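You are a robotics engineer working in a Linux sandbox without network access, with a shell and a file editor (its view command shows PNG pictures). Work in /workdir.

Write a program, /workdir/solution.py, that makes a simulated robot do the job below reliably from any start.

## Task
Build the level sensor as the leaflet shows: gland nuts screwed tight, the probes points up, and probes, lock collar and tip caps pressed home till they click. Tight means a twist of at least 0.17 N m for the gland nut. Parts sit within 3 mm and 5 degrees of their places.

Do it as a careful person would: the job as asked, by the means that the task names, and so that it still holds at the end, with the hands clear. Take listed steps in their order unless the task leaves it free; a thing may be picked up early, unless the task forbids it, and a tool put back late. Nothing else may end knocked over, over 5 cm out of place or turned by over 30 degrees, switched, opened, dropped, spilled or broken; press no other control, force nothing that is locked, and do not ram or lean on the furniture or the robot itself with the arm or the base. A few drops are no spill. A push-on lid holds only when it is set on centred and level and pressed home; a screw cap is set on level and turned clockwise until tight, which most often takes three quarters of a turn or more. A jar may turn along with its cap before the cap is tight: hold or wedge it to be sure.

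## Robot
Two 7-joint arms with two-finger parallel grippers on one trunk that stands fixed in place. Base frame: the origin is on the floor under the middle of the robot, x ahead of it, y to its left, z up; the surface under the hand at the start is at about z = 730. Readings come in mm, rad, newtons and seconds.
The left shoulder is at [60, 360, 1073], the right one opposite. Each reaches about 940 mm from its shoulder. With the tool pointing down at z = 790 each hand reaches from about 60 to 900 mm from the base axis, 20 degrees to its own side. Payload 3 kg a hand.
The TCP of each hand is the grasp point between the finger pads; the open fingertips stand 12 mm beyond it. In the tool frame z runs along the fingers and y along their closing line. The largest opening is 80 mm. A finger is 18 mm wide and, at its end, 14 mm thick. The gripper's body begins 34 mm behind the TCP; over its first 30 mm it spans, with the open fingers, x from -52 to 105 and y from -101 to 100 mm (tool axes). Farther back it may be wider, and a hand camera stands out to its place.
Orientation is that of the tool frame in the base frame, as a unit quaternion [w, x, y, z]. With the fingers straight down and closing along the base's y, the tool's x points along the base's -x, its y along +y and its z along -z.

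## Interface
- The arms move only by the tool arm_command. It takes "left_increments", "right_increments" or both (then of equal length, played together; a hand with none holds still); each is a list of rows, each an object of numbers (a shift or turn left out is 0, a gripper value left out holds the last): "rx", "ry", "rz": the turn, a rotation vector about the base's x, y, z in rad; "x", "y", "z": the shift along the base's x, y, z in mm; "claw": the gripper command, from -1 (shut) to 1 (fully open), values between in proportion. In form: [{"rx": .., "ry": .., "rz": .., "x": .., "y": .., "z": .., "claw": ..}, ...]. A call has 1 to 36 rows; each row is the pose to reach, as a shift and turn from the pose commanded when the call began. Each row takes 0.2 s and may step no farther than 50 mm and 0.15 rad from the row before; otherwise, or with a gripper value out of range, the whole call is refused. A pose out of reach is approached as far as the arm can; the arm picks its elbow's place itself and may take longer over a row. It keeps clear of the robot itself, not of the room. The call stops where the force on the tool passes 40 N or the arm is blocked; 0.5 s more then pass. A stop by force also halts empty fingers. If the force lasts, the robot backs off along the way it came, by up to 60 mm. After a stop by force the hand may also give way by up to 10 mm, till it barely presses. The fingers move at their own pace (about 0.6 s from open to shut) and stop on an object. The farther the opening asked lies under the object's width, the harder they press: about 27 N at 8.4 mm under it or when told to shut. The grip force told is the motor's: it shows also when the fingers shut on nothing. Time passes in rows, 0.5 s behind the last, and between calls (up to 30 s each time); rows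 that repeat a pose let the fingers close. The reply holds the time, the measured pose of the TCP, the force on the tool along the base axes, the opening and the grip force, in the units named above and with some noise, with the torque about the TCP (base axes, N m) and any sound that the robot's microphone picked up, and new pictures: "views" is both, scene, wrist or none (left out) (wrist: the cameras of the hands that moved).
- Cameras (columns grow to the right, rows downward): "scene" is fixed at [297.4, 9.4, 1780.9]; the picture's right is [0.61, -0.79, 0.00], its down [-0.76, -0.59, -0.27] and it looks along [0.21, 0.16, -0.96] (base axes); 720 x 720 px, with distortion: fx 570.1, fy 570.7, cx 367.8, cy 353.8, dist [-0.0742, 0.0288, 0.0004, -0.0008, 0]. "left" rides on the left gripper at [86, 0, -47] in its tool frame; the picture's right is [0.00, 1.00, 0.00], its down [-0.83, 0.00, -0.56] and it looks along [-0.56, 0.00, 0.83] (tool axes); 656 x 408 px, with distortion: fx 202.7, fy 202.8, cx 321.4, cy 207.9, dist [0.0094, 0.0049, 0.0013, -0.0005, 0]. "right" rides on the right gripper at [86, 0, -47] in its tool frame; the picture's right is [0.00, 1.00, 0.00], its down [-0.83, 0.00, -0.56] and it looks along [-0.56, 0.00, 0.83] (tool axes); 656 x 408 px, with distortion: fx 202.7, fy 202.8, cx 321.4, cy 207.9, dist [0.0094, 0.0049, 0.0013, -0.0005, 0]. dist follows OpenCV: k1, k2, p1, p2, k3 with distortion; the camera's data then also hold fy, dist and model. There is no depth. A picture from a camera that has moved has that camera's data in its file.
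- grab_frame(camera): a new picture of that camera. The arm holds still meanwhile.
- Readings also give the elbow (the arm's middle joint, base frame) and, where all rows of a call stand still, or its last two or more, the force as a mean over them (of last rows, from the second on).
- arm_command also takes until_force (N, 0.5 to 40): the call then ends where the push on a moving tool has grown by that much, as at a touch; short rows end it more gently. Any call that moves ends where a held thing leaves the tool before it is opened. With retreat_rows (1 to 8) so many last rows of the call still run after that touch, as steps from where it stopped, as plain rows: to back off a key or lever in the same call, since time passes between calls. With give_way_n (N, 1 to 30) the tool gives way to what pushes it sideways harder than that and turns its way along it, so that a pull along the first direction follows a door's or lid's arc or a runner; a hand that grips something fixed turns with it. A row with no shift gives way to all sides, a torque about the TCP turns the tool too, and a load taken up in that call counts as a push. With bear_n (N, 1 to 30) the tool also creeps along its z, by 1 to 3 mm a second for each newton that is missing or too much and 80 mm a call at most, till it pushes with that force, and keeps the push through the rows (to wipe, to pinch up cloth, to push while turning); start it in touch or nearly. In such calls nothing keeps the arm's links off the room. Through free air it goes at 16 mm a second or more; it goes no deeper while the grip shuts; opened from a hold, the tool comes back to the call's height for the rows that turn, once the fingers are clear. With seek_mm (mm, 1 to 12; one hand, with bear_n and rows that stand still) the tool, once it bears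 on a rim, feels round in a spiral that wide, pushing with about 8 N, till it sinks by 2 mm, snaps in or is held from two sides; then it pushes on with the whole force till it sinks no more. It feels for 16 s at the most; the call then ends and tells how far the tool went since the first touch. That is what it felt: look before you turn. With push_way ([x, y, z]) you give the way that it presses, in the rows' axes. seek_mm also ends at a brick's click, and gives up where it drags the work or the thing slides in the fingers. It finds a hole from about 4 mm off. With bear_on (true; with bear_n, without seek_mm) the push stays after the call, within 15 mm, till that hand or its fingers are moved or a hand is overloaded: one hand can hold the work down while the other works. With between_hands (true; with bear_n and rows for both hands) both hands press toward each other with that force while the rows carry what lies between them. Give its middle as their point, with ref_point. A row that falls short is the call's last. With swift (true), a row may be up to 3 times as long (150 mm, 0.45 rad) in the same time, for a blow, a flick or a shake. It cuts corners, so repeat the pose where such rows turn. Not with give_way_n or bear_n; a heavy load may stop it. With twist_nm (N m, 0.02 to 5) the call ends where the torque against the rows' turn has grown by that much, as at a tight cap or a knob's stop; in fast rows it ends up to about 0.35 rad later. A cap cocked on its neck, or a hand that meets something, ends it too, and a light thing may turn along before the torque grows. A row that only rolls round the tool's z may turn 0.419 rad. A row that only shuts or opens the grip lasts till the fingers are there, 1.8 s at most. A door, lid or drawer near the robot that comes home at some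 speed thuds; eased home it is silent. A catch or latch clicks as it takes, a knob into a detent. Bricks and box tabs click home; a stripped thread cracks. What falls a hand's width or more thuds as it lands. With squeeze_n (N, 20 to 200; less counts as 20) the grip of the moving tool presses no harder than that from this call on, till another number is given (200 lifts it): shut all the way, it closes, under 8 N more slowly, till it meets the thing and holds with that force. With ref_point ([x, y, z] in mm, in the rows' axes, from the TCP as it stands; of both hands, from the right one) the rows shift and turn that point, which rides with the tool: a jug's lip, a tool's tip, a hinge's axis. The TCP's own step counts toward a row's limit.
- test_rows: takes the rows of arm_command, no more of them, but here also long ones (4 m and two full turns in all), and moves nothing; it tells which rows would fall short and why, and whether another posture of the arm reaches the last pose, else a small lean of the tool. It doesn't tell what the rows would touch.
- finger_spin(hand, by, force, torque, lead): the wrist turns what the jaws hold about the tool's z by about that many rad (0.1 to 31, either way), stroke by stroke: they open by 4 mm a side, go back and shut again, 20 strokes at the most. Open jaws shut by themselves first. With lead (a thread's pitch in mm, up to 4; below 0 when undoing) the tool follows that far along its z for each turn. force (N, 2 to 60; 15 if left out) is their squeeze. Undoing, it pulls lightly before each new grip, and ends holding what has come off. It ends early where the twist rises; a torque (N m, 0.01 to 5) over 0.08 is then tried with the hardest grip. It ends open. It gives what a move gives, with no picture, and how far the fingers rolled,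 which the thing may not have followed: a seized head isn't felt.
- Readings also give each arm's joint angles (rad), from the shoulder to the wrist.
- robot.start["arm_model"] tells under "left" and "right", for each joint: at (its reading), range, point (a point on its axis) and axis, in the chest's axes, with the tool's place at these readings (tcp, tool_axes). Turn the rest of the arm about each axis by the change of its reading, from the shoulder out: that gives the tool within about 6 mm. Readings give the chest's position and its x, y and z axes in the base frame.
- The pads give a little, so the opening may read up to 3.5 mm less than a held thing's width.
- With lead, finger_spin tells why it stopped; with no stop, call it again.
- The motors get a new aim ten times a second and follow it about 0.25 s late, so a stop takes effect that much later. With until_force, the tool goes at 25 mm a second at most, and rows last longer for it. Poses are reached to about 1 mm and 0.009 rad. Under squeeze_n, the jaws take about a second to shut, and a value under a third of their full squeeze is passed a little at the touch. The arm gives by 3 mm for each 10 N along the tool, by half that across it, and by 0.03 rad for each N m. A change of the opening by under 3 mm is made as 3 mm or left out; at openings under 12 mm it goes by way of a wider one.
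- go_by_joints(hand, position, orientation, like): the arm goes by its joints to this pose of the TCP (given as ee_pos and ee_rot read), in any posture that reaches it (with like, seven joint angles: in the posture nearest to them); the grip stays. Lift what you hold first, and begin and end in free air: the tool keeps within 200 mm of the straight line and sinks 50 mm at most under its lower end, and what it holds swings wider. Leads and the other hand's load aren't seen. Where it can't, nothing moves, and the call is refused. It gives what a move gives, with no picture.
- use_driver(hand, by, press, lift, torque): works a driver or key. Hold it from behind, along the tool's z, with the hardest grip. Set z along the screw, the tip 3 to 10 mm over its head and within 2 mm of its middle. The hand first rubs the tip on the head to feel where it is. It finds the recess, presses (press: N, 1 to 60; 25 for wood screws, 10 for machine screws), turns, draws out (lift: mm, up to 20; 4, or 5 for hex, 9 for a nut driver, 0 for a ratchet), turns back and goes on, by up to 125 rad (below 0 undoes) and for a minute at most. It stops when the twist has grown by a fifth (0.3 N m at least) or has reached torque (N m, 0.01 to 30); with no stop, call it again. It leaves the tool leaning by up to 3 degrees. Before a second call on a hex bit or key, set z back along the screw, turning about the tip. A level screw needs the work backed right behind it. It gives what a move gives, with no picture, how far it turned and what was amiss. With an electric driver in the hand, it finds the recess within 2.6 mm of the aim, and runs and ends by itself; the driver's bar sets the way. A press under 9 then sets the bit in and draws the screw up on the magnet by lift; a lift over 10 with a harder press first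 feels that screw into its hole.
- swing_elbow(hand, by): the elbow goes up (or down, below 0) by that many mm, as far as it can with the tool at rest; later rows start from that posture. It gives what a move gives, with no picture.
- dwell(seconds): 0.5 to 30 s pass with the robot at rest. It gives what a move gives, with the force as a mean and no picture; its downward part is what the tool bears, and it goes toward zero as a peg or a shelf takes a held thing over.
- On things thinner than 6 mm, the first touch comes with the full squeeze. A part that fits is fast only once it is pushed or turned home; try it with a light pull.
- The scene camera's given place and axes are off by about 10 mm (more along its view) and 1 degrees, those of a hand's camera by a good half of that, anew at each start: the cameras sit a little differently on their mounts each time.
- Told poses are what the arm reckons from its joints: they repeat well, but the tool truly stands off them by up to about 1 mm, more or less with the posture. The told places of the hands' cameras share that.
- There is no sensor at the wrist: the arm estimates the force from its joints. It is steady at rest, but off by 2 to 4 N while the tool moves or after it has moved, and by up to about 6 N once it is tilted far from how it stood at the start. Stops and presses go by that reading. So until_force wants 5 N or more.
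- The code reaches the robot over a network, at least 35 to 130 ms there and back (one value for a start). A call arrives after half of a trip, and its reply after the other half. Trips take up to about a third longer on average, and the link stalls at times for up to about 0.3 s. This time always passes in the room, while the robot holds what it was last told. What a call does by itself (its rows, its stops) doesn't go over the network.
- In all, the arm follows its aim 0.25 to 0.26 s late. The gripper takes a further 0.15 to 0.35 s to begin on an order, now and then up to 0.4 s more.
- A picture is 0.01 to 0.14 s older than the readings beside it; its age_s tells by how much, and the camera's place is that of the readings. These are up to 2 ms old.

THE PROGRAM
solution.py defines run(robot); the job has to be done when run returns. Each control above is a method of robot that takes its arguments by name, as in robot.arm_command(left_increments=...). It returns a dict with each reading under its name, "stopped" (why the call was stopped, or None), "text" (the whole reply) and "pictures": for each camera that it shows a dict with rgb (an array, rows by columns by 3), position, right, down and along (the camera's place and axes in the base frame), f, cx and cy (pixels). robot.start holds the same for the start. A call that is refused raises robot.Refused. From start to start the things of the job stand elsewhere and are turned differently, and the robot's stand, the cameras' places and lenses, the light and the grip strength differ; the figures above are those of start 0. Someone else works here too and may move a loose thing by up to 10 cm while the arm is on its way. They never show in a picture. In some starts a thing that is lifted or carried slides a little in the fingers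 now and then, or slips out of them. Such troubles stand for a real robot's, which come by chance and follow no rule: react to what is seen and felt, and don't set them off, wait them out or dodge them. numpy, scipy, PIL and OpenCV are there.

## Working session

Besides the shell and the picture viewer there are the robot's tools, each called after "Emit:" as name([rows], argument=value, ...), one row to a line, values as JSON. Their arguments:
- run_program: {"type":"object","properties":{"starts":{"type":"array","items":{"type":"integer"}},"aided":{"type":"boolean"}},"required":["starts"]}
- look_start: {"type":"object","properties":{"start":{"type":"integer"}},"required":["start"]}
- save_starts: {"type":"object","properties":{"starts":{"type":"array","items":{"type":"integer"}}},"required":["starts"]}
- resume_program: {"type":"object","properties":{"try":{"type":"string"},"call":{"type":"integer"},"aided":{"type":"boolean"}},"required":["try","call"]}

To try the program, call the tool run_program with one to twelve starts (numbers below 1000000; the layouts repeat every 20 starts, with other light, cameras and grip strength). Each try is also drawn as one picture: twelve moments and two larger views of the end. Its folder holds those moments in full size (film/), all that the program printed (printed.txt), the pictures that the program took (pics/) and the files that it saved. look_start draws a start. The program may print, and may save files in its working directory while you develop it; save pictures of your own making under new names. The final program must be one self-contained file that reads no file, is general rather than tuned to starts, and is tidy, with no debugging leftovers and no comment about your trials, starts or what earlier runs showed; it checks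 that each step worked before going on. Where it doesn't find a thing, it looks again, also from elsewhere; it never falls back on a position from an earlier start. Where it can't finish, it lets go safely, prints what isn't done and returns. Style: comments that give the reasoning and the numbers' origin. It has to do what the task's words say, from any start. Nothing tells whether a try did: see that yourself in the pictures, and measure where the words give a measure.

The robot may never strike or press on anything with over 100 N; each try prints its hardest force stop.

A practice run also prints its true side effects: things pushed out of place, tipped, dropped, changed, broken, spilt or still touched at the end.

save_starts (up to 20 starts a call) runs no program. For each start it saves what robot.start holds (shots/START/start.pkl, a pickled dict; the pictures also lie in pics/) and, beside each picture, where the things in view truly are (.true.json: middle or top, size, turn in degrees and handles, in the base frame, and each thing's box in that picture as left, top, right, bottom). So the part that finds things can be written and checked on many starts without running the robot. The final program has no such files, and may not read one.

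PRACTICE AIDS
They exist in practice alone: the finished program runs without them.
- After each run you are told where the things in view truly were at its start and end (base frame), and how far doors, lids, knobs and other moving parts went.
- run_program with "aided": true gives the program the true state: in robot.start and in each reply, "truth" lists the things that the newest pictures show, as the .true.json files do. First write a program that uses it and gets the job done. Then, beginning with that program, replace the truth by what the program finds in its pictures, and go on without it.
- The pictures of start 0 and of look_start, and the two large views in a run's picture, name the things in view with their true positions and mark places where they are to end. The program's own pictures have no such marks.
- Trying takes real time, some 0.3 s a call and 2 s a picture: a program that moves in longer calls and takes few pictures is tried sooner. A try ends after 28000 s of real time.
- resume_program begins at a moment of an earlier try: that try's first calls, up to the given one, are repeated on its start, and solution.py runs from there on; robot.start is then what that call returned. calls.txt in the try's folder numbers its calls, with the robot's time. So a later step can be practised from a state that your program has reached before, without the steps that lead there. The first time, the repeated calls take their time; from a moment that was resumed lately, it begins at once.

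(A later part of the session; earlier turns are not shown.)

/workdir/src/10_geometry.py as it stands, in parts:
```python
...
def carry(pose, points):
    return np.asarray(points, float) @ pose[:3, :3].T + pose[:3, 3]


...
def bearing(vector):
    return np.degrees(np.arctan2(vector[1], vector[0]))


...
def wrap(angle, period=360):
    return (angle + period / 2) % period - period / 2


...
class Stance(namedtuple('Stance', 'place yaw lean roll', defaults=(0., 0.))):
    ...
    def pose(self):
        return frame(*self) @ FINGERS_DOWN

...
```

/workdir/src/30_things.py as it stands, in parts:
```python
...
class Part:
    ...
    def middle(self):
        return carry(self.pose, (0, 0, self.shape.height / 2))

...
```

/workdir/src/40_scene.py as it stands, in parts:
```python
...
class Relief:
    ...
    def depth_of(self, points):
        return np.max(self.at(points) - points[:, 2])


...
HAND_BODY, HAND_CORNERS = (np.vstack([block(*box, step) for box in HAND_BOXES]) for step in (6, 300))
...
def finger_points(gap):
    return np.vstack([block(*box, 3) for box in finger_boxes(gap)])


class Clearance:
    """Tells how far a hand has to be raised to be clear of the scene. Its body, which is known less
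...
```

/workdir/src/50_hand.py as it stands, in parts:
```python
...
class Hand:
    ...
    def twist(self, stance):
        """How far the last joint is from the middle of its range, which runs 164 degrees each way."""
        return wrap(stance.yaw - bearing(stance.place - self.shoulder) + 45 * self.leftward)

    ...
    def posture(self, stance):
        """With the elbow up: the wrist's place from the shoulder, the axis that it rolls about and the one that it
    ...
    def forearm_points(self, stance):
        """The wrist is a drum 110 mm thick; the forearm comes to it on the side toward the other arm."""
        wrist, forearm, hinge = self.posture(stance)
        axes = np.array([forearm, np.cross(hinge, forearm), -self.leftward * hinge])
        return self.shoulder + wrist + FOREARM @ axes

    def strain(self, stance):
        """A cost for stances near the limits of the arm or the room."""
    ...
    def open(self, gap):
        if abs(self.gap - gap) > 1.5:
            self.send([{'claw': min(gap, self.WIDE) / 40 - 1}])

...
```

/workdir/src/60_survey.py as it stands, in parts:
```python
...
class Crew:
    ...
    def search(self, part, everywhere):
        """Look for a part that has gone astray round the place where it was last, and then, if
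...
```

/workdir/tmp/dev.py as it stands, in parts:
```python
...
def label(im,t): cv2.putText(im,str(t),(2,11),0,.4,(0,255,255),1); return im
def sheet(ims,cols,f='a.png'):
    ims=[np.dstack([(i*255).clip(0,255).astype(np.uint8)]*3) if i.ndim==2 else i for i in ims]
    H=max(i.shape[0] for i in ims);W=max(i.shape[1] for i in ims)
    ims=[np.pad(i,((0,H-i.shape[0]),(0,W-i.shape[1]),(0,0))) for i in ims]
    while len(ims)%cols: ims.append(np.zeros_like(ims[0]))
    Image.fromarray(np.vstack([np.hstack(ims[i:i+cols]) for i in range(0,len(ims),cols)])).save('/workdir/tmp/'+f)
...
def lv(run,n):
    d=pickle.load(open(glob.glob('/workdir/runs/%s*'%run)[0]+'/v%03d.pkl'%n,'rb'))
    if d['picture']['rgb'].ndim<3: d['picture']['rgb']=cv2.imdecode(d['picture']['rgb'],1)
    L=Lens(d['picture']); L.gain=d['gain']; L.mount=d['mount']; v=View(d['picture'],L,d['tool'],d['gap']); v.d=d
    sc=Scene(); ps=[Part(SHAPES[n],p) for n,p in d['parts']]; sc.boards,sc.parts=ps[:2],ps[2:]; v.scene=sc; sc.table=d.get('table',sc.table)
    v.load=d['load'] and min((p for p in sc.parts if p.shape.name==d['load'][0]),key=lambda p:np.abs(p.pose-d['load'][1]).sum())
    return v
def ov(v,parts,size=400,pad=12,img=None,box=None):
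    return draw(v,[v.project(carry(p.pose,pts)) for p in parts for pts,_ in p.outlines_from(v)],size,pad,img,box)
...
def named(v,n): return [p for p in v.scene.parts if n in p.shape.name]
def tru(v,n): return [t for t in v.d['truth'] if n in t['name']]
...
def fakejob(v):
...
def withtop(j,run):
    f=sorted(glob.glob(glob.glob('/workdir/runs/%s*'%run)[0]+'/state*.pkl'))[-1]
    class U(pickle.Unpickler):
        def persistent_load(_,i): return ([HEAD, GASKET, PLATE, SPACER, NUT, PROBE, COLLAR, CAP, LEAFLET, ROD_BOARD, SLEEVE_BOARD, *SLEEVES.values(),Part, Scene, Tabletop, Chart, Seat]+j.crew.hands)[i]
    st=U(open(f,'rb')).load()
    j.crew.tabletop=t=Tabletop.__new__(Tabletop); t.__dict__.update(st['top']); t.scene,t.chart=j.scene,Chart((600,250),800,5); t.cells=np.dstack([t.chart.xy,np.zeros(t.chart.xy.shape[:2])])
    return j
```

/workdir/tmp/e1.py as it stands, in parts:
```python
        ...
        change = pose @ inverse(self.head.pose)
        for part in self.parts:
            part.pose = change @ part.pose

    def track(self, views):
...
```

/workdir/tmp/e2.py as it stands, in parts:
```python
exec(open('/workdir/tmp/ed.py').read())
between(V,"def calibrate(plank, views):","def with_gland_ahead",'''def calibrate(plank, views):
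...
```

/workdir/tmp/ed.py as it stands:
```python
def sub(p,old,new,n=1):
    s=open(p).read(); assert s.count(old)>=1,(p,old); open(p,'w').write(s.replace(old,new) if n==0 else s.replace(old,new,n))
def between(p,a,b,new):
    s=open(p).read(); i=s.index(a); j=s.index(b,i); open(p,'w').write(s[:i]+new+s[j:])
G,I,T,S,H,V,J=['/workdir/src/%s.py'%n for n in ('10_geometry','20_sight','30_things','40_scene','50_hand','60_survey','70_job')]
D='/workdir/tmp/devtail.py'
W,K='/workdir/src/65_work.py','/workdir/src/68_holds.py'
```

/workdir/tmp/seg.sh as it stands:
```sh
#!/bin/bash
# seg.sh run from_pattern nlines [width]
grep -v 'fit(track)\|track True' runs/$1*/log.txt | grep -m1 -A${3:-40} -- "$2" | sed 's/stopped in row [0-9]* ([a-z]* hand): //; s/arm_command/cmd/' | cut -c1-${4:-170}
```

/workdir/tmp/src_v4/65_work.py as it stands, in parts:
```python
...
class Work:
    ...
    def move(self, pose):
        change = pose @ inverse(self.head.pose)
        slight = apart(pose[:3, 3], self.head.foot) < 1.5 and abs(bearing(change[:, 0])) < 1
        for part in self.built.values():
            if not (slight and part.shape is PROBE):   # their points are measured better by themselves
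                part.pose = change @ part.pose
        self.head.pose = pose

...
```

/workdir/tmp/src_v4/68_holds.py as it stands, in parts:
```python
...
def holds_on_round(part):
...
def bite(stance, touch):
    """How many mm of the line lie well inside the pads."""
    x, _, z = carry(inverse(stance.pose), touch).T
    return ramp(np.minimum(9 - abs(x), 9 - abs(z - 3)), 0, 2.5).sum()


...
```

```bash
cd /workdir && cat > tmp/t64.py <<'E'
exec(open('/workdir/tmp/dev.py').read())
v=lv('020_start28',182); j=withtop(fakejob(v),'020_start28'); p=max(named(v,'cap'),key=lambda p:p.middle[0])
L=named(v,'leaflet')[0]; print('leaflet',L.foot,bearing(L.pose[:,0]),'cap',p.middle,bearing(p.axis),j.scene.table.ravel(),j.scene.boards[1].foot)
h=j.crew.right
holds=[x for x in holds_on_round(p) if bite(x.stance,x.touch)>2]
print(len(holds))
for m in (1,):
  room=Clearance(j.scene,m,[p],h); R=[]
  for x in holds:
    st=x.stance; pose=st.pose
    R.append([wrap(st.yaw),st.lean,np.linalg.norm(h.posture(st)[0]),h.twist(st),h.strain(st),room.near.depth_of(carry(pose,finger_points(round(x.span+5)))),room.wide.depth_of(carry(pose,HAND_BODY))+3,room.widest.depth_of(h.forearm_points(st))+12])
  R=np.array(R); R=R[np.argsort(R[:,5:].max(1))]
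  print(R[R[:,4]<1e3][:12]); print(R[R[:,4]>1e3][:12])
sheet([lv('020_start28',n).rgb.clip(0,255).astype(np.uint8)[::-1,::-1] for n in (179,180)],2)
E
python tmp/t64.py; tmp/seg.sh 020_start28 "== tip cap on the outer stud go 10" 60 200 | grep -v "plan \|make_room\|shove"; grep "fit(track)" runs/020_start28/log.txt | tail -22 | cut -c1-100
```

```text
leaflet [896.33 301.15 730.  ] 13.626465786304072 cap [805.67 -51.09 735.8 ] 93.2601866671747 [ 455. -340. 1240.  890.] [653.93 -54.12 730.  ]
570
[[  79.26  -20.    702.55   11.52    8.01   13.97   15.52  -65.75]
 [  79.26  -12.    710.35   11.85   11.91   13.     16.01  -74.66]
 [  79.26  -12.    711.19   11.65   12.33   13.     17.22  -74.77]
 [-176.74   12.    690.03  115.59    3.83    4.     19.1   -78.39]
 [  79.26  -12.    709.51   12.05   11.5    13.     19.81  -74.57]
 [  79.26  -20.    701.8    11.72    7.63   13.97   20.16  -65.84]
 [-176.74   12.    692.76  115.66    5.2     4.     20.27  -78.57]
 [-176.74   12.    698.25  115.8     7.94    4.     20.27  -79.02]
 [-176.74   12.    700.99  115.87    9.31    4.     20.27  -79.28]
 [-176.74   12.    695.5   115.73    6.57    4.     20.27  -78.78]
 [  79.26  -12.    708.69   12.26   11.09   13.     25.68  -74.49]
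 [  93.26  -30.    710.37   26.42   12.21   14.88   27.65  -74.04]]
[[-176.74    0.    735.64  115.89     inf    2.2   -31.8   -91.35]
 [-176.74    0.    730.06  115.75     inf    2.2   -31.8   -91.34]
 [-176.74    0.    732.85  115.82     inf    2.2   -31.8   -91.35]
 [   3.26   12.    776.38  -64.09     inf    4.      3.01 -106.46]
 [-176.74  -12.    776.38  115.91     inf    4.    -17.93 -106.46]
 [-176.74  -12.    773.56  115.84     inf    4.    -17.93 -106.46]
 [-176.74  -12.    765.11  115.63     inf    4.    -17.93 -106.47]
 [-176.74  -12.    770.74  115.77     inf    4.    -17.93 -106.46]
 [-176.74  -12.    767.92  115.7      inf    4.    -17.93 -106.47]
 [   3.26   12.    773.56  -64.16     inf    4.      4.21 -106.46]
 [   3.26   12.    770.74  -64.23     inf    4.      4.21 -106.46]
 [-176.74  -20.    797.16  115.71     inf    4.97   -2.25 -116.27]]
1775.8 #1114 == tip cap on the outer stud go 10 
1780.1 #1117   look v200 left [ 588.2  202.5 1026.1] 0 0 q [-1.6 -0.2  1.9  2.1  0.2  1.   0.2]
1783.4 #1120   look v201 left [ 569.4  178.3 1026.3] -75 0 q [-1.7 -0.1  2.   2.2  0.1  1.  -1. ]
1783.4 #1120   found_in None clicks 6 0
1788.1 #1123     swing_elbow 0 [330.9, 560.2, 1100.3] [-1.1, 1.5, 0.4] 79.9 None  
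1789.4 #1123 == tip cap on the outer stud go 11 
1794.3 #1126   look v202 left [ 586.7  202.1 1026.6] 0 0 q [-1.7 -0.1  1.9  2.1  0.2  1.   0.2]
1797.6 #1129   look v203 left [ 569.5  180.2 1026.5] -75 0 q [-1.6 -0.1  2.   2.2  0.1  1.  -1. ]
1797.6 #1129   track False [562.9 202.9 730. ] 179.5
1797.6 #1129   find_again 
1799.3 #1132   look v204 left [ 557.4  221.6 1011.4] -75 -0 q [-1.8  0.1  2.   2.3 -0.1  0.9 -1. ]
1802.6 #1135   look v205 left [ 543.8  202.5 1011.1] -0 0 q [-1.8  0.1  2.1  2.3 -0.1  0.9  0.4]
1805.9 #1138   look v206 left [ 557.5  183.3 1011.7] 75 0 q [-1.7 -0.   2.1  2.2  0.   0.9  1.6]
1813.6 #1141   look v207 left [ 579.9  213.6 1011.9] -150 -0 q [-1.9 -0.1  2.2  2.2  0.1  0.9 -2.4]
1813.6 #1141   best 0.26 sensor head [563.3 203.2 751.5] t0 err [  9.3   0.2 -10.5] truetilt 0
1813.6 #1141 MISHAP in find_again the sensor head was not where it had been
1813.6 #1141 == tip cap on the outer stud go 12 
1815.4 #1144   look v208 left [ 541.9  190.5 1026.4] -150 -0 q [-1.9  0.1  2.2  2.3 -0.1  0.9 -2.2]
1818.7 #1147   look v209 left [ 569.6  179.3 1026.4] -75 -0 q [-2.  -0.   2.3  2.2  0.   1.  -1. ]
1818.7 #1147   found_in None clicks 6 0
1822.8 #1150     swing_elbow 0 [330.1, 559.9, 1100.2] [0.2, -0.6, 1.3] 79.9 None  
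1824.0 #1150 == tip cap on the outer stud go 13 
1828.3 #1153   look v210 left [ 589.9  210.3 1026.6] -0 -0 q [-1.7 -0.2  1.9  2.1  0.2  1.   0.1]
1831.6 #1156   look v211 left [ 571.2  187.8 1026.1] -75 -0 q [-1.6 -0.1  2.   2.2  0.1  1.  -1. ]
1831.6 #1156   track False [564.9 211.1 730. ] 179.8
1831.6 #1156   find_again 
1833.2 #1159   look v212 left [ 559.6  230.4 1011.9] -75 0 q [-1.7  0.1  2.   2.3 -0.1  0.9 -1. ]
1836.5 #1162   look v213 left [ 545.2  210.8 1011.1] 0 -0 q [-1.8  0.1  2.1  2.3 -0.1  0.9  0.4]
1839.8 #1165   look v214 left [ 559.3  192.  1011.6] 75 -0 q [-1.7 -0.   2.   2.2  0.   0.9  1.6]
1847.5 #1168   look v215 left [ 582.5  221.2 1011.8] -150 0 q [-1.9 -0.1  2.1  2.2  0.1  0.9 -2.4]
1847.5 #1168 MISHAP in find_again the sensor head was not where it had been
1847.5 #1168 == tip cap on the outer stud go 14 
1849.1 #1171   look v216 left [ 543.9  198.8 1026.4] -150 -0 q [-1.9  0.1  2.2  2.3 -0.1  0.9 -2.2]
1852.4 #1174   look v217 left [ 570.6  187.  1026.5] -75 -0 q [-1.8 -0.   2.1  2.2  0.1  1.  -1. ]
1852.4 #1174   track False [564.9 211.1 730. ] 179.8
1852.4 #1174   find_again 
1854.0 #1177   look v218 left [ 560.4  230.1 1010.9] -75 -0 q [-1.8  0.   2.1  2.3 -0.   0.9 -1. ]
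1857.3 #1180   look v219 left [ 544.3  211.1 1012. ] 0 0 q [-1.9  0.1  2.2  2.3 -0.1  0.9  0.4]
1860.6 #1183   look v220 left [ 559.9  191.9 1011.7] 75 -0 q [-1.8 -0.   2.1  2.2  0.   0.9  1.6]
1868.3 #1186   look v221 left [ 582.3  220.7 1011.3] -150 0 q [-1.9 -0.1  2.1  2.2  0.1  0.9 -2.4]
1868.3 #1186 MISHAP in find_again the sensor head was not where it had been
1868.3 #1186 == tip cap on the outer stud go 15 
1870.0 #1189   look v222 left [ 542.9  199.  1026.5] -150 0 q [-1.9  0.1  2.3  2.3 -0.1  0.9 -2.2]
1873.2 #1192   look v223 left [ 572.2  187.3 1026.6] -75 0 q [-1.8 -0.1  2.2  2.2  0.1  1.  -1. ]
1873.2 #1192   found_in None clicks 6 0
1877.3 #1195     swing_elbow 0 [329.4, 559.5, 1099.9] [0.6, -0.7, 0.3] 79.9 None  
1580.7 #982     fit(track) 0.83 sensor head d [0.2 0.  0. ] 
1615.2 #1005     fit(track) 0.85 sensor head d [ 0.6 -0.9  0. ] 
1636.3 #1021     fit(track) 0.76 sensor head d [0.2 0.5 0. ] 
1667.8 #1041     fit(track) 0.79 sensor head d [ 0.5 -0.9  0. ] 
1679.3 #1049     fit(track) 0.78 sensor head d [0.2 0.3 0. ] 
1690.9 #1057     fit(track) 0.76 sensor head d [-0.1 -0.3  0. ] 
1703.9 #1066     fit(track) 0.77 sensor head d [0.  0.1 0. ] 
1716.7 #1075     fit(track) 0.77 sensor head d [-0.5 -0.   0. ] 
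1730.9 #1084     fit(track) 0.78 sensor head d [ 0.4 -0.1  0. ] 
1743.7 #1093     fit(track) 0.82 sensor head d [-0.2 -0.2  0. ] 
1757.9 #1102     fit(track) 0.76 sensor head d [-0.1  0.3  0. ] 
1770.6 #1111     fit(track) 0.75 sensor head d [-0.  -0.3  0. ] 
1783.4 #1120     fit(track) 0.53 sensor head d [-0.1  0.4  0. ] 
1797.6 #1129     fit(track) 0.27 sensor head d [-0.5  2.9  0. ] 
1818.7 #1147     fit(track) 0.49 sensor head d [1.6 7.9 0. ] 
1831.6 #1156     fit(track) 0.38 sensor head d [3.6 9.1 0. ] 
1852.4 #1174     fit(track) 0.27 sensor head d [-7.2  8.1  0. ] 
1873.2 #1192     fit(track) 0.46 sensor head d [-7.2 10.6  0. ] 
1885.9 #1201     fit(track) 0.11 sensor head d [1.2 9.8 0. ] 
1906.8 #1219     fit(track) 0.13 sensor head d [-2.8 10.   0. ] 
1927.6 #1237     fit(track) 0.12 sensor head d [2.3 9.7 0. ] 
1948.4 #1255     fit(track) 0.14 sensor head d [2.1 9.7 0. ] 
```

View /workdir/tmp/a.png

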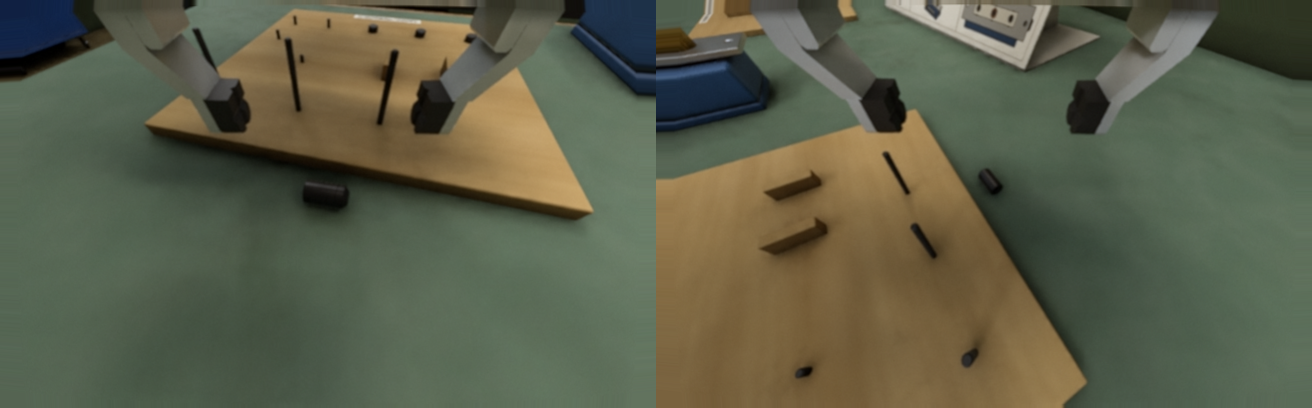

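```bash
cd /workdir && cat > tmp/t65.py <<'E'
exec(open('/workdir/tmp/dev.py').read())
ims=[]
for n in (198,199,200,201,202,203,204,205):
    v=lv('020_start28',n); p=named(v,'head')[0]
    ims.append(label(ov(v,[p],400,30),n))
sheet(ims,4)
E
python tmp/t65.py
```

```text
(no output)
```

View /workdir/tmp/a.png

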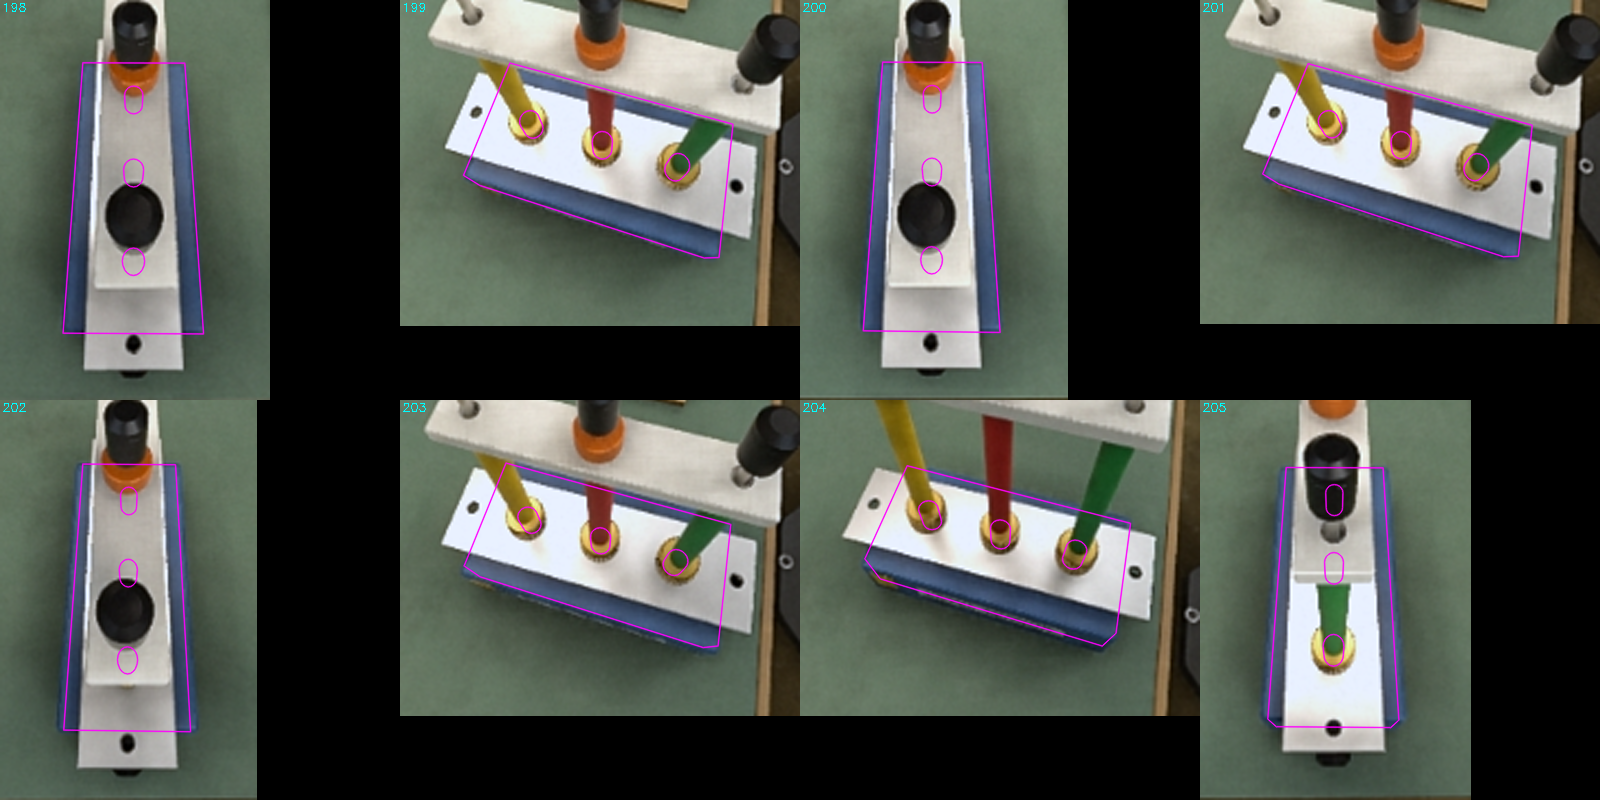

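```bash
cd /workdir && cat > tmp/e3.py <<'E'
exec(open('/workdir/tmp/ed.py').read())
sub(W,'''        for part in self.parts:
            part.pose = change @ part.pose
''','''        for part in self.built.values():
            part.pose = change @ part.pose
        self.head.pose = pose
''')
E
python tmp/e3.py; tmp/seg.sh 020_start36 "== lock collar in the middle go 0" 75 180; grep -n "thud" runs/020_start36/log.txt | cut -c1-200
```

```text
1575.8 #913 == lock collar in the middle go 0 
1582.6 #917   look v150 right [ 565.7 -124.4  774.5] 105 0 q [ 0.1  0.6  0.3  2.1 -0.4  0.5 -1.1]
1585.8 #920   look v151 right [ 593.3 -136.6  774.3] 30 -0 q [ 0.3  0.6  0.1  2.1 -0.1  0.5 -0. ]
1589.0 #923   look v152 right [ 589.7 -166.6  774.8] -45 0 q [ 0.5  0.6 -0.2  2.1  0.2  0.5  1. ]
1589.0 #923   best 0.65 lock collar [ 571.6 -149.2  744. ] t0 
1589.0 #923   plan right lock collar 86 5
1589.0 #923   pick lock collar [ 571.6 -149.2  744. ] t0 
1594.3 #927   look v153 right [ 571.2 -149.   774.9] 20 -0 q [ 0.3  0.5  0.1  2.2 -0.1  0.4  0.1]
1594.3 #927     fit(pick) 0.77 lock collar d [ 0.  -0.1  0. ] 
1600.2 #932   take lock collar [ 571.6 -149.4  744. ] t0 right gap 15.0 stance [ 571.7 -149.4  753.4] 20 -0 0 grip [ 0.2  0.  14.4] up -0
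1600.2 #932   offer 
1601.4 #935     cmd 0 [545.9, 21.4, 908.9] [0.2, -0.9, -1.5] 0.0 the held thing left the tool; the commanded pose is now the measured one thud 
1604.1 #936     dwell 0 [545.9, 21.4, 908.9] [0.5, -1.1, -1.8] 0.0 None thud 
1606.2 #936 MISHAP in follow the lock collar slipped out of the fingers
1606.2 #936 == lock collar in the middle go 1 
1606.2 #936   search lock collar [545.9  21.3 899.5] t0 {'everywhere': False}
1610.8 #940   look v154 right [ 424.2 -173.7 1110.3] -0 -0 q [ 0.2 -0.5  0.3  2.4  0.1  1.2  0.4]
1613.2 #943   look v155 left [ 425.2  376.1 1109.8] -0 0 q [-0.4 -0.6  0.3  2.5  0.2  1.2 -0.2]
1618.2 #948   look v156 right [563.3   3.4 887.8] -45 0 q [ 0.3  0.5  0.3  1.9 -0.2  0.8  1.6]
1626.1 #953   look v157 right [545.6  46.5 887.8] 90 0 q [ 0.1  0.6  0.7  1.9 -0.5  0.8 -0.6]
1634.0 #958   look v158 right [527.5   3.2 887.7] 225 0 q [-0.3  0.7  1.1  2.  -0.8  0.9 -2.7]
1638.2 #962   look v159 right [521.4  27.8 943.1] 165 -0 q [-0.2  0.6  1.   2.  -0.6  0.9 -1.8]
1641.2 #966   look v160 right [ 503.5  138.3 1019.6] 165 0 q [ 0.1  0.6  1.   1.6 -0.6  1.2 -1.7]
1644.4 #969   look v161 right [ 528.3  157.5 1019.2] 90 -0 q [ 0.3  0.6  0.7  1.5 -0.4  1.2 -0.5]
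1644.4 #969   found_in None clicks 3 0
1644.4 #969   search lock collar [545.9  21.3 899.5] t0 {'everywhere': True}
1648.1 #972   look v162 right [ 438.4  -98.5 1109.8] 0 0 q [-0.1 -0.4  0.6  2.3  0.2  1.2  0.4]
1649.8 #975   look v163 left [ 437.9  452.  1109.5] -0 0 q [-0.4 -0.5  0.2  2.5  0.1  1.2 -0.3]
1655.5 #981   look v164 right [608.2  47.1 910.3] -15 0 q [ 0.2  0.7  0.6  1.6 -0.4  1.   1.1]
1661.9 #986   look v165 right [579.   34.2 887.8] 75 -0 q [-0.1  0.7  0.8  1.8 -0.7  0.9 -0.3]
1665.1 #989   look v166 right [601.8  43.8 888.4] 150 0 q [-0.1  0.9  1.   1.6 -0.9  1.1 -1.5]
1669.7 #993     swing_elbow 0 [534.4, 4.5, 942.5] [-0.6, 2.3, -1.2] 80.0 None  
1673.0 #995   look v167 right [534.2   3.1 887.6] 225 0 q [ 0.1  0.5  0.5  2.  -0.3  0.7 -3. ]
1673.0 #995   best 0.00 lock collar [510.4 213.6 735. ] t0 
1673.0 #995   best 0.00 lock collar [460.4 189.6 735. ] t0 
1675.0 #998   look v168 right [551.2  -3.9 888.4] 225 -0 q [ 0.1  0.5  0.5  2.  -0.3  0.8 -3.1]
1682.1 #1003   look v169 right [556.4  34.9 887.7] 120 0 q [ 0.4  0.5  0.3  1.9 -0.2  0.8 -1.3]
1690.5 #1008   look v170 right [590.1   1.2 887.7] -30 0 q [ 0.7  0.5 -0.1  1.9  0.1  0.8  1.1]
1695.8 #1013   look v171 right [553.5  -1.3 887.5] 45 0 q [ 0.5  0.4  0.1  2.  -0.1  0.7 -0.1]
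1703.0 #1018   look v172 left [590.  267.1 888.3] 30 -0 q [-0.3  0.3  0.4  2.3 -0.2  0.6  0.8]
1710.1 #1023   look v173 left [574.2 230.7 887.3] -75 0 q [-0.4  0.3  0.6  2.3 -0.3  0.6 -0.9]
1713.3 #1026   look v174 left [585.4 264.6 888. ] -150 0 q [-0.7  0.4  0.9  2.3 -0.5  0.7 -2.1]
1721.3 #1029   look v175 left [568.8 279.5 888.1] 90 -0 q [-0.1  0.2  0.2  2.3 -0.1  0.6  1.8]
1731.1 #1034   look v176 right [738.6  12.8 887.3] 180 -0 q [ 0.5  1.  -0.   1.1 -0.   1.1 -2.6]
1736.1 #1037   look v177 right [758.6 -36.5 888.3] 45 0 q [ 0.7  1.  -0.4  1.1  0.4  1.1 -0.5]
1738.9 #1040   look v178 right [740.   32.6 887.6] -15 0 q [ 0.8  1.1 -0.5  0.9  0.5  1.2  0.6]
1746.5 #1043   look v179 right [748.1 -21.7 888.5] 210 -0 q [ 0.4  0.9  0.1  1.1 -0.1  1.1 -3.2]
1749.2 #1046   look v180 right [ 543.  -228.1  887.4] 180 0 q [ 0.3  0.2 -0.   2.4  0.   0.6 -2.9]
1752.4 #1049   look v181 right [ 561.8 -203.8  887.4] 105 -0 q [ 0.5  0.2 -0.2  2.3  0.1  0.6 -1.6]
1755.5 #1052   look v182 right [ 590.3 -215.6  887.9] 30 -0 q [ 0.6  0.3 -0.4  2.2  0.2  0.6 -0.4]
1758.7 #1055   look v183 right [ 585.8 -245.5  888.3] -45 -0 q [ 0.8  0.3 -0.6  2.3  0.3  0.6  0.8]
1761.6 #1058     swing_elbow 0 [330.5, -379.4, 1099.7] [-0.6, 0.8, 0.0] 80.0 None  
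1767.3 #1061   look v184 left [832.7 254.3 887.8] 0 0 q [0.1 1.  0.  1.  0.  1.1 0.1]
1773.2 #1066   look v185 left [802.1 230.7 887.3] -105 -0 q [-0.   0.9  0.3  1.2 -0.3  1.1 -1.5]
1776.4 #1069   look v186 left [783.1 254.5 888.3] -180 -0 q [-0.2  0.8  0.5  1.4 -0.4  1.  -2.8]
1786.3 #1074   look v187 left [815.  279.  895.6] 75 -0 q [ 0.3  0.9 -0.2  1.2  0.2  1.1  1.3]
1794.3 #1079   look v188 right [ 832.8 -228.3  887.2] -0 0 q [ 0.3  1.  -0.2  1.   0.2  1.2  0.1]
1797.5 #1082   look v189 right [ 815.1 -203.2  888.1] 75 -0 q [ 0.2  0.9  0.1  1.1 -0.   1.1 -1.1]
1800.6 #1085   look v190 right [ 787.  -215.5  888.4] 150 0 q [ 0.   0.8  0.2  1.3 -0.2  1.  -2.3]
1808.2 #1088   look v191 right [ 814.  -251.7  887.5] -75 -0 q [ 0.4  0.9 -0.4  1.2  0.4  1.1  1.3]
1814.8 #1093   look v192 left [592.7 496.3 886.9] 0 0 q [ 0.2  0.3 -0.5  2.2  0.2  0.7 -0.4]
1818.0 #1096   look v193 left [575.7 471.5 888.9] -75 0 q [ 0.   0.2 -0.3  2.3  0.1  0.6 -1.6]
1821.2 #1099   look v194 left [546.6 483.5 887.8] -150 -0 q [-0.1  0.2 -0.1  2.4  0.   0.6 -2.9]
1828.8 #1102   look v195 left [574.3 520.1 887.3] 75 -0 q [ 0.4  0.3 -0.7  2.3  0.3  0.6  0.8]
1831.3 #1105   look v196 left [814.  520.  887.6] 75 -0 q [ 0.1  1.  -0.5  1.1  0.4  1.1  0.9]
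1835.9 #1108   look v197 left [826.7 478.4 888. ] -45 0 q [-0.1  1.  -0.2  1.1  0.1  1.1 -1. ]
1839.1 #1111   look v198 left [796.  473.9 888.3] -120 -0 q [-0.2  0.8  0.1  1.3 -0.   1.  -2.2]
1841.8 #1114   look v199 left [783.2 496.1 887.6] -180 0 q [-0.4  0.8  0.2  1.4 -0.2  1.  -3.2]
1841.8 #1114   best 0.00 lock collar [645.1 535.7 744. ] t0 
1845.2 #1117   look v200 left [555.6 715.5 888. ] -120 -0 q [-0.6  0.4 -0.   2.   0.   0.7 -2.7]
1849.5 #1120   look v201 left [586.  719.6 887.1] -45 0 q [-0.4  0.5 -0.2  1.9  0.1  0.8 -1.5]
1855.7 #1123   look v202 left [568.  761.8 887.8] 90 -0 q [-0.2  0.6 -0.5  1.8  0.4  0.8  0.7]
1858.5 #1126   look v203 left [508.8 701.8 888.5] 30 -0 q [-0.3  0.3 -0.4  2.2  0.2  0.7 -0.3]
1858.5 #1126   best 0.11 lock collar [721.6 735.9 737.8] t90 
1864.7 #1129   look v204 left [758.1 688.2 887.8] -135 -0 q [-0.5  0.9  0.2  1.1 -0.1  1.1 -2.7]
1870.4 #1132   look v205 left [748.  701.5 887.7] 30 0 q [-0.3  0.9 -0.3  1.1  0.3  1.1 -0. ]
554:1601.4 #935     arm_command 0 [545.9, 21.4, 908.9] [0.2, -0.9, -1.5] 0.0 stopped in row 11 (right hand): the held thing left the tool; the commanded pose is now the measured one thud 
555:1604.1 #936     dwell 0 [545.9, 21.4, 908.9] [0.5, -1.1, -1.8] 0.0 None thud 
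```

View /workdir/runs/020_start36/film.png

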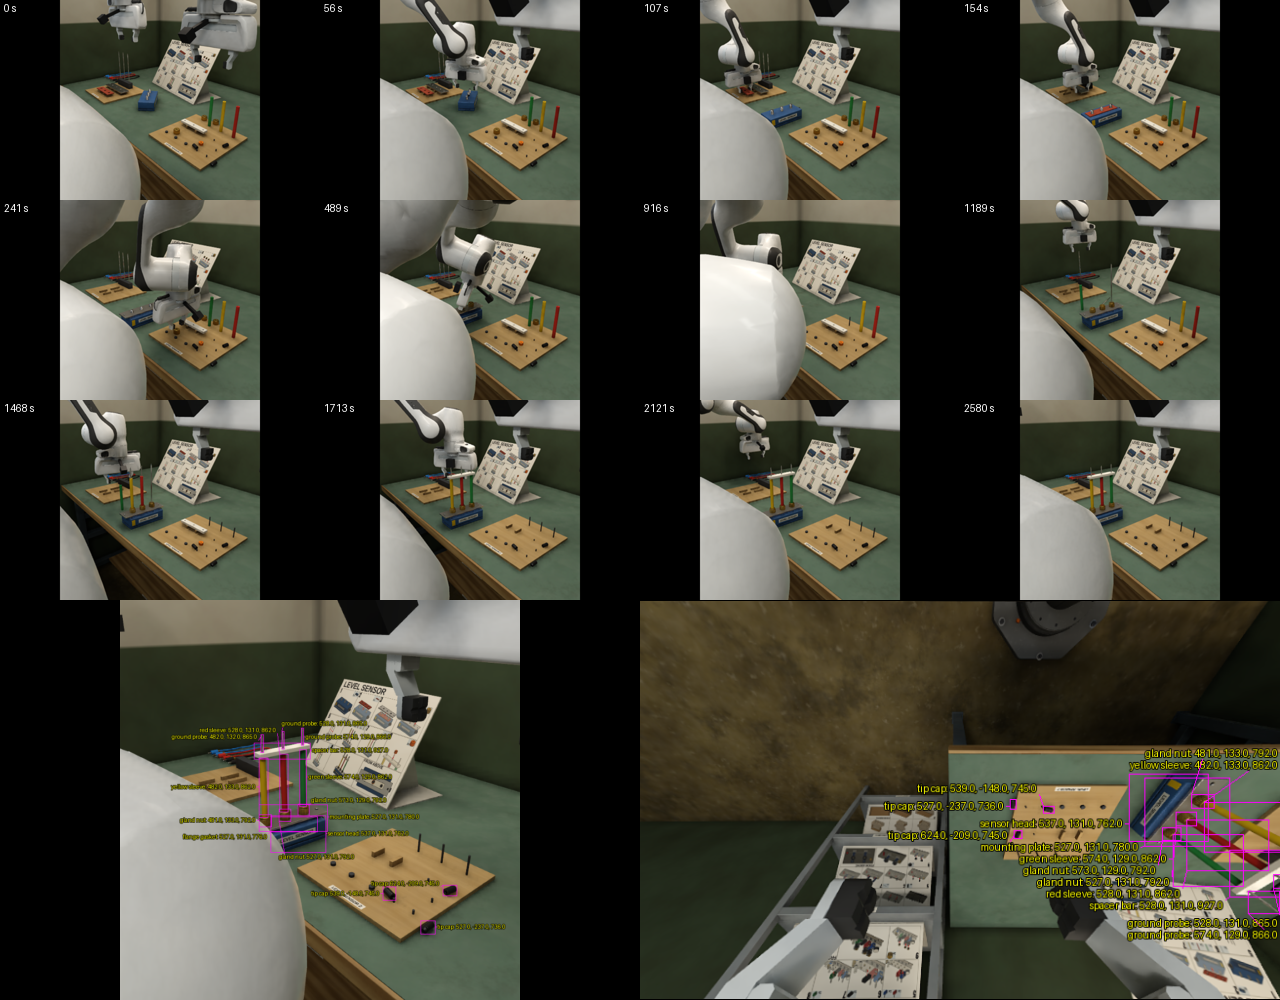

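```bash
cd /workdir && cat > tmp/t66.py <<'E'
exec(open('/workdir/tmp/dev.py').read())
for n in range(154,260):
    v=lv('020_start36',n)
    t=tru(v,'collar')
    if t: print(n,t)
ims=[lv('020_start36',n).rgb.clip(0,255).astype(np.uint8)[::-1,::-1] for n in (154,158,160,174)]
sheet(ims,2)
E
python tmp/t66.py; grep -h "thud" runs/0{16,17,18,20}_*/log.txt | cut -c1-60,120-200 | head -70; ls runs/020_start36 | grep -v pkl
```

```text
1576.6 #998     arm_command  [414.1, 200.9, 957.3] [0.1, 0.2
1945.9 #1297     arm_command  [416.5, 203.2, 960.5] [-1.3, -
1641.2 #805     arm_command  [461.7, 152.4, 950.3] [3.8, -0.
1009.1 #559     arm_command  [462.2, -205.7, 984.0] [2.2, 1.
 988.2 #528     arm_command 0 [480.7, 132.2, 984.9] [0.4, -0
1308.0 #763     arm_command 0 [476.3, 140.0, 974.9] [-2.3, -
1449.8 #871     arm_command 0 [526.0, 216.5, 1001.7] [0.2, 1 left the tool; the commanded pose is now the measured one thud 
1442.9 #904     arm_command 0 [488.4, 98.1, 936.2] [-0.2, 1.left the tool; the commanded pose is now the measured one thud 
1783.5 #1133     arm_command 0 [579.0, 166.5, 1092.8] [-0.8,hing left the tool; the commanded pose is now the measured one thud 
1317.1 #751     arm_command 0 [383.3, 206.5, 1000.0] [-2.8,  left the tool; the commanded pose is now the measured one thud 
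1601.4 #935     arm_command 0 [545.9, 21.4, 908.9] [0.2, -0. left the tool; the commanded pose is now the measured one thud 
1604.1 #936     dwell 0 [545.9, 21.4, 908.9] [0.5, -1.1, -1.
calls.txt
film
film.png
log.txt
pics
printed.txt
solution.py
```

View /workdir/tmp/a.png

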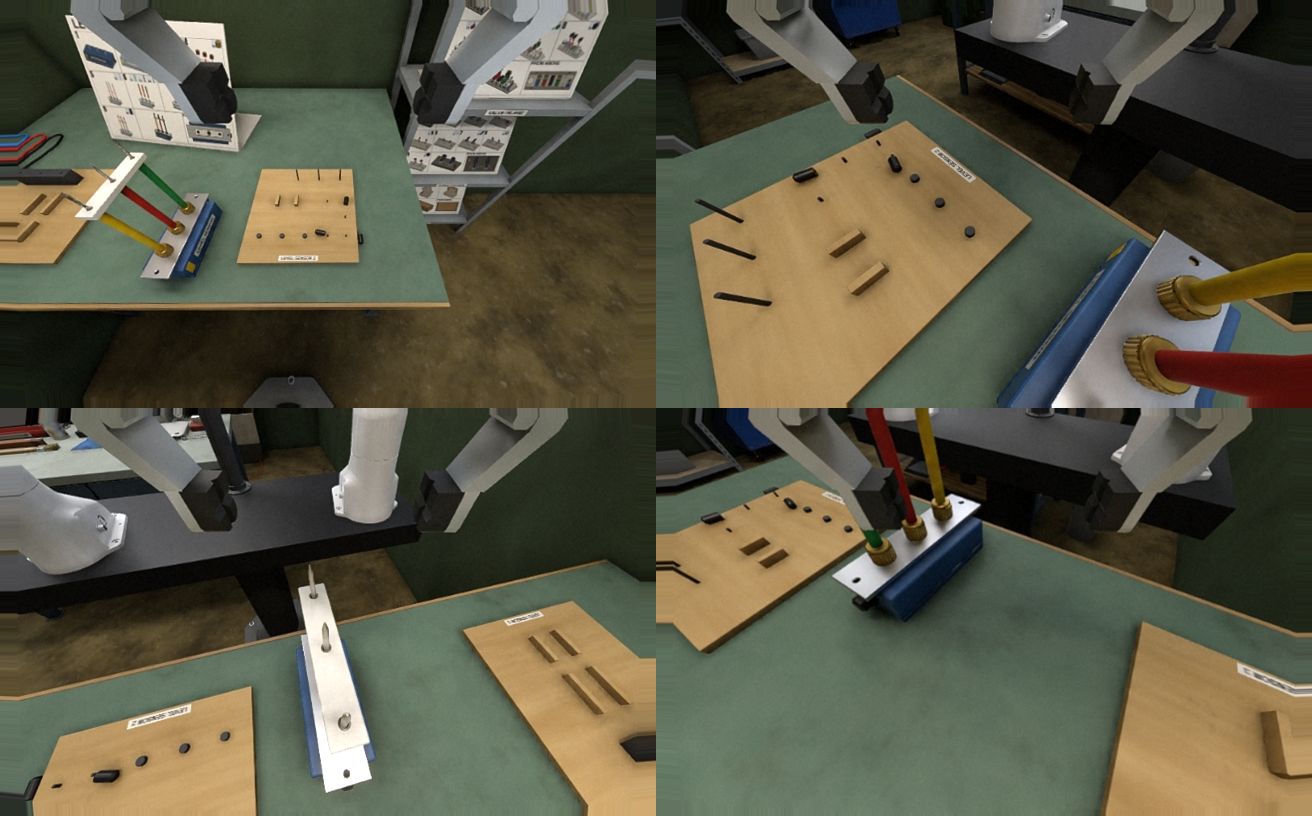

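```bash
cd /workdir && cat > tmp/t67.py <<'E'
import glob,re,numpy as np
for f in sorted(glob.glob('/workdir/runs/01[78]_*/log.txt')+glob.glob('/workdir/runs/02*/log.txt')):
    L=open(f).read().split('\n'); front=None
    for i,l in enumerate(L):
        if 'SURVEY' in l:
            m=re.search(r'\] \[\s*(\d+)\.',l); front=m and int(m.group(1))
        if 'slipped out' in l and 'MISHAP' in l:
            name=re.search(r'the (.*) slipped',l).group(1)
            prev=[x for x in L[i-4:i] if 'left the tool' in x or 'INJECTED' in x or 'arm_command' in x]
            at=np.array(re.search(r'\[(.*?)\]',prev[-1]).group(1).split(','),float) if prev else np.zeros(3)
            end=None
            for x in L[i:i+400]:
                m=re.search(r'take '+name+r' \[(.*?)\] (t\d+)',x)
                if m: end=np.array(m.group(1).split(),float); t=m.group(2); dt=float(x.split()[0])-float(l.split()[0]); break
            print(f.split('/')[3],name.ljust(14),at.round(),'front',front, 'LOST' if end is None else 'moved %s %s after %.0fs'%((end-at)[:2].round(),t,dt))
E
python tmp/t67.py
```

```text
017_start23 probe          [516. 207. 943.] front 360 moved [ -2. -39.] t67 after 140s
017_start23 tip cap        [ 522. -254.  776.] front 360 moved [-18.   9.] t90 after 77s
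017_start35 probe          [0. 0. 0.] front 410 moved [466. 142.] t90 after 136s
017_start35 yellow sleeve  [568.   5. 906.] front 410 moved [ 2. 26.] t90 after 100s
017_start35 spacer bar     [ 526.  216. 1002.] front 410 LOST
018_start20 green sleeve   [645.  15. 914.] front 360 moved [0. 0.] t0 after 65s
018_start20 green sleeve   [604.  74. 939.] front 360 moved [ 16. -21.] t180 after 67s
018_start20 lock collar    [488.  98. 936.] front 360 moved [ 62. -66.] t90 after 95s
018_start20 tip cap        [ 438. -228.  767.] front 360 LOST
018_start24 probe          [482. 198. 964.] front 355 moved [-67.  25.] t90 after 104s
018_start28 red sleeve     [ 579.  166. 1093.] front 455 LOST
018_start30 probe          [ 383.  206. 1000.] front 305 LOST
018_start32 gasket         [430. 350. 802.] front 305 moved [ 2. 30.] t0 after 57s
018_start32 gland nut      [ 647. -126.  867.] front 305 LOST
018_start35 mounting plate [538. 349. 779.] front 405 moved [ 3. 65.] t7 after 56s
018_start35 tip cap        [ 623. -240.  782.] front 405 LOST
018_start36 green sleeve   [636.  34. 885.] front 410 moved [ 19. -34.] t180 after 824s
018_start36 probe          [690. 550. 971.] front 410 moved [ 1. -1.] t2 after 72s
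020_start28 gland nut      [623.  94. 780.] front 455 moved [46. 38.] t0 after 105s
020_start28 gland nut      [669. 130. 810.] front 455 moved [-107.  -48.] t27 after 73s
020_start32 gland nut      [451. 142. 780.] front 305 moved [-15.   3.] t0 after 60s
020_start35 gland nut      [505. -54. 782.] front 410 moved [ -6. -44.] t0 after 47s
020_start35 tip cap        [ 650. -273.  812.] front 410 moved [10. 19.] t90 after 67s
020_start36 probe          [ 583.  156. 1000.] front 410 moved [-29. -15.] t90 after 69s
020_start36 lock collar    [546.  21. 909.] front 410 LOST
020_start41 gasket         [540. 508. 778.] front 410 moved [ 2. 44.] t7 after 50s
020_start43 gasket         [472. 111. 819.] front 355 LOST
020_start43 red sleeve     [ 598. -146.  897.] front 355 moved [ 2. 49.] t90 after 69s
```

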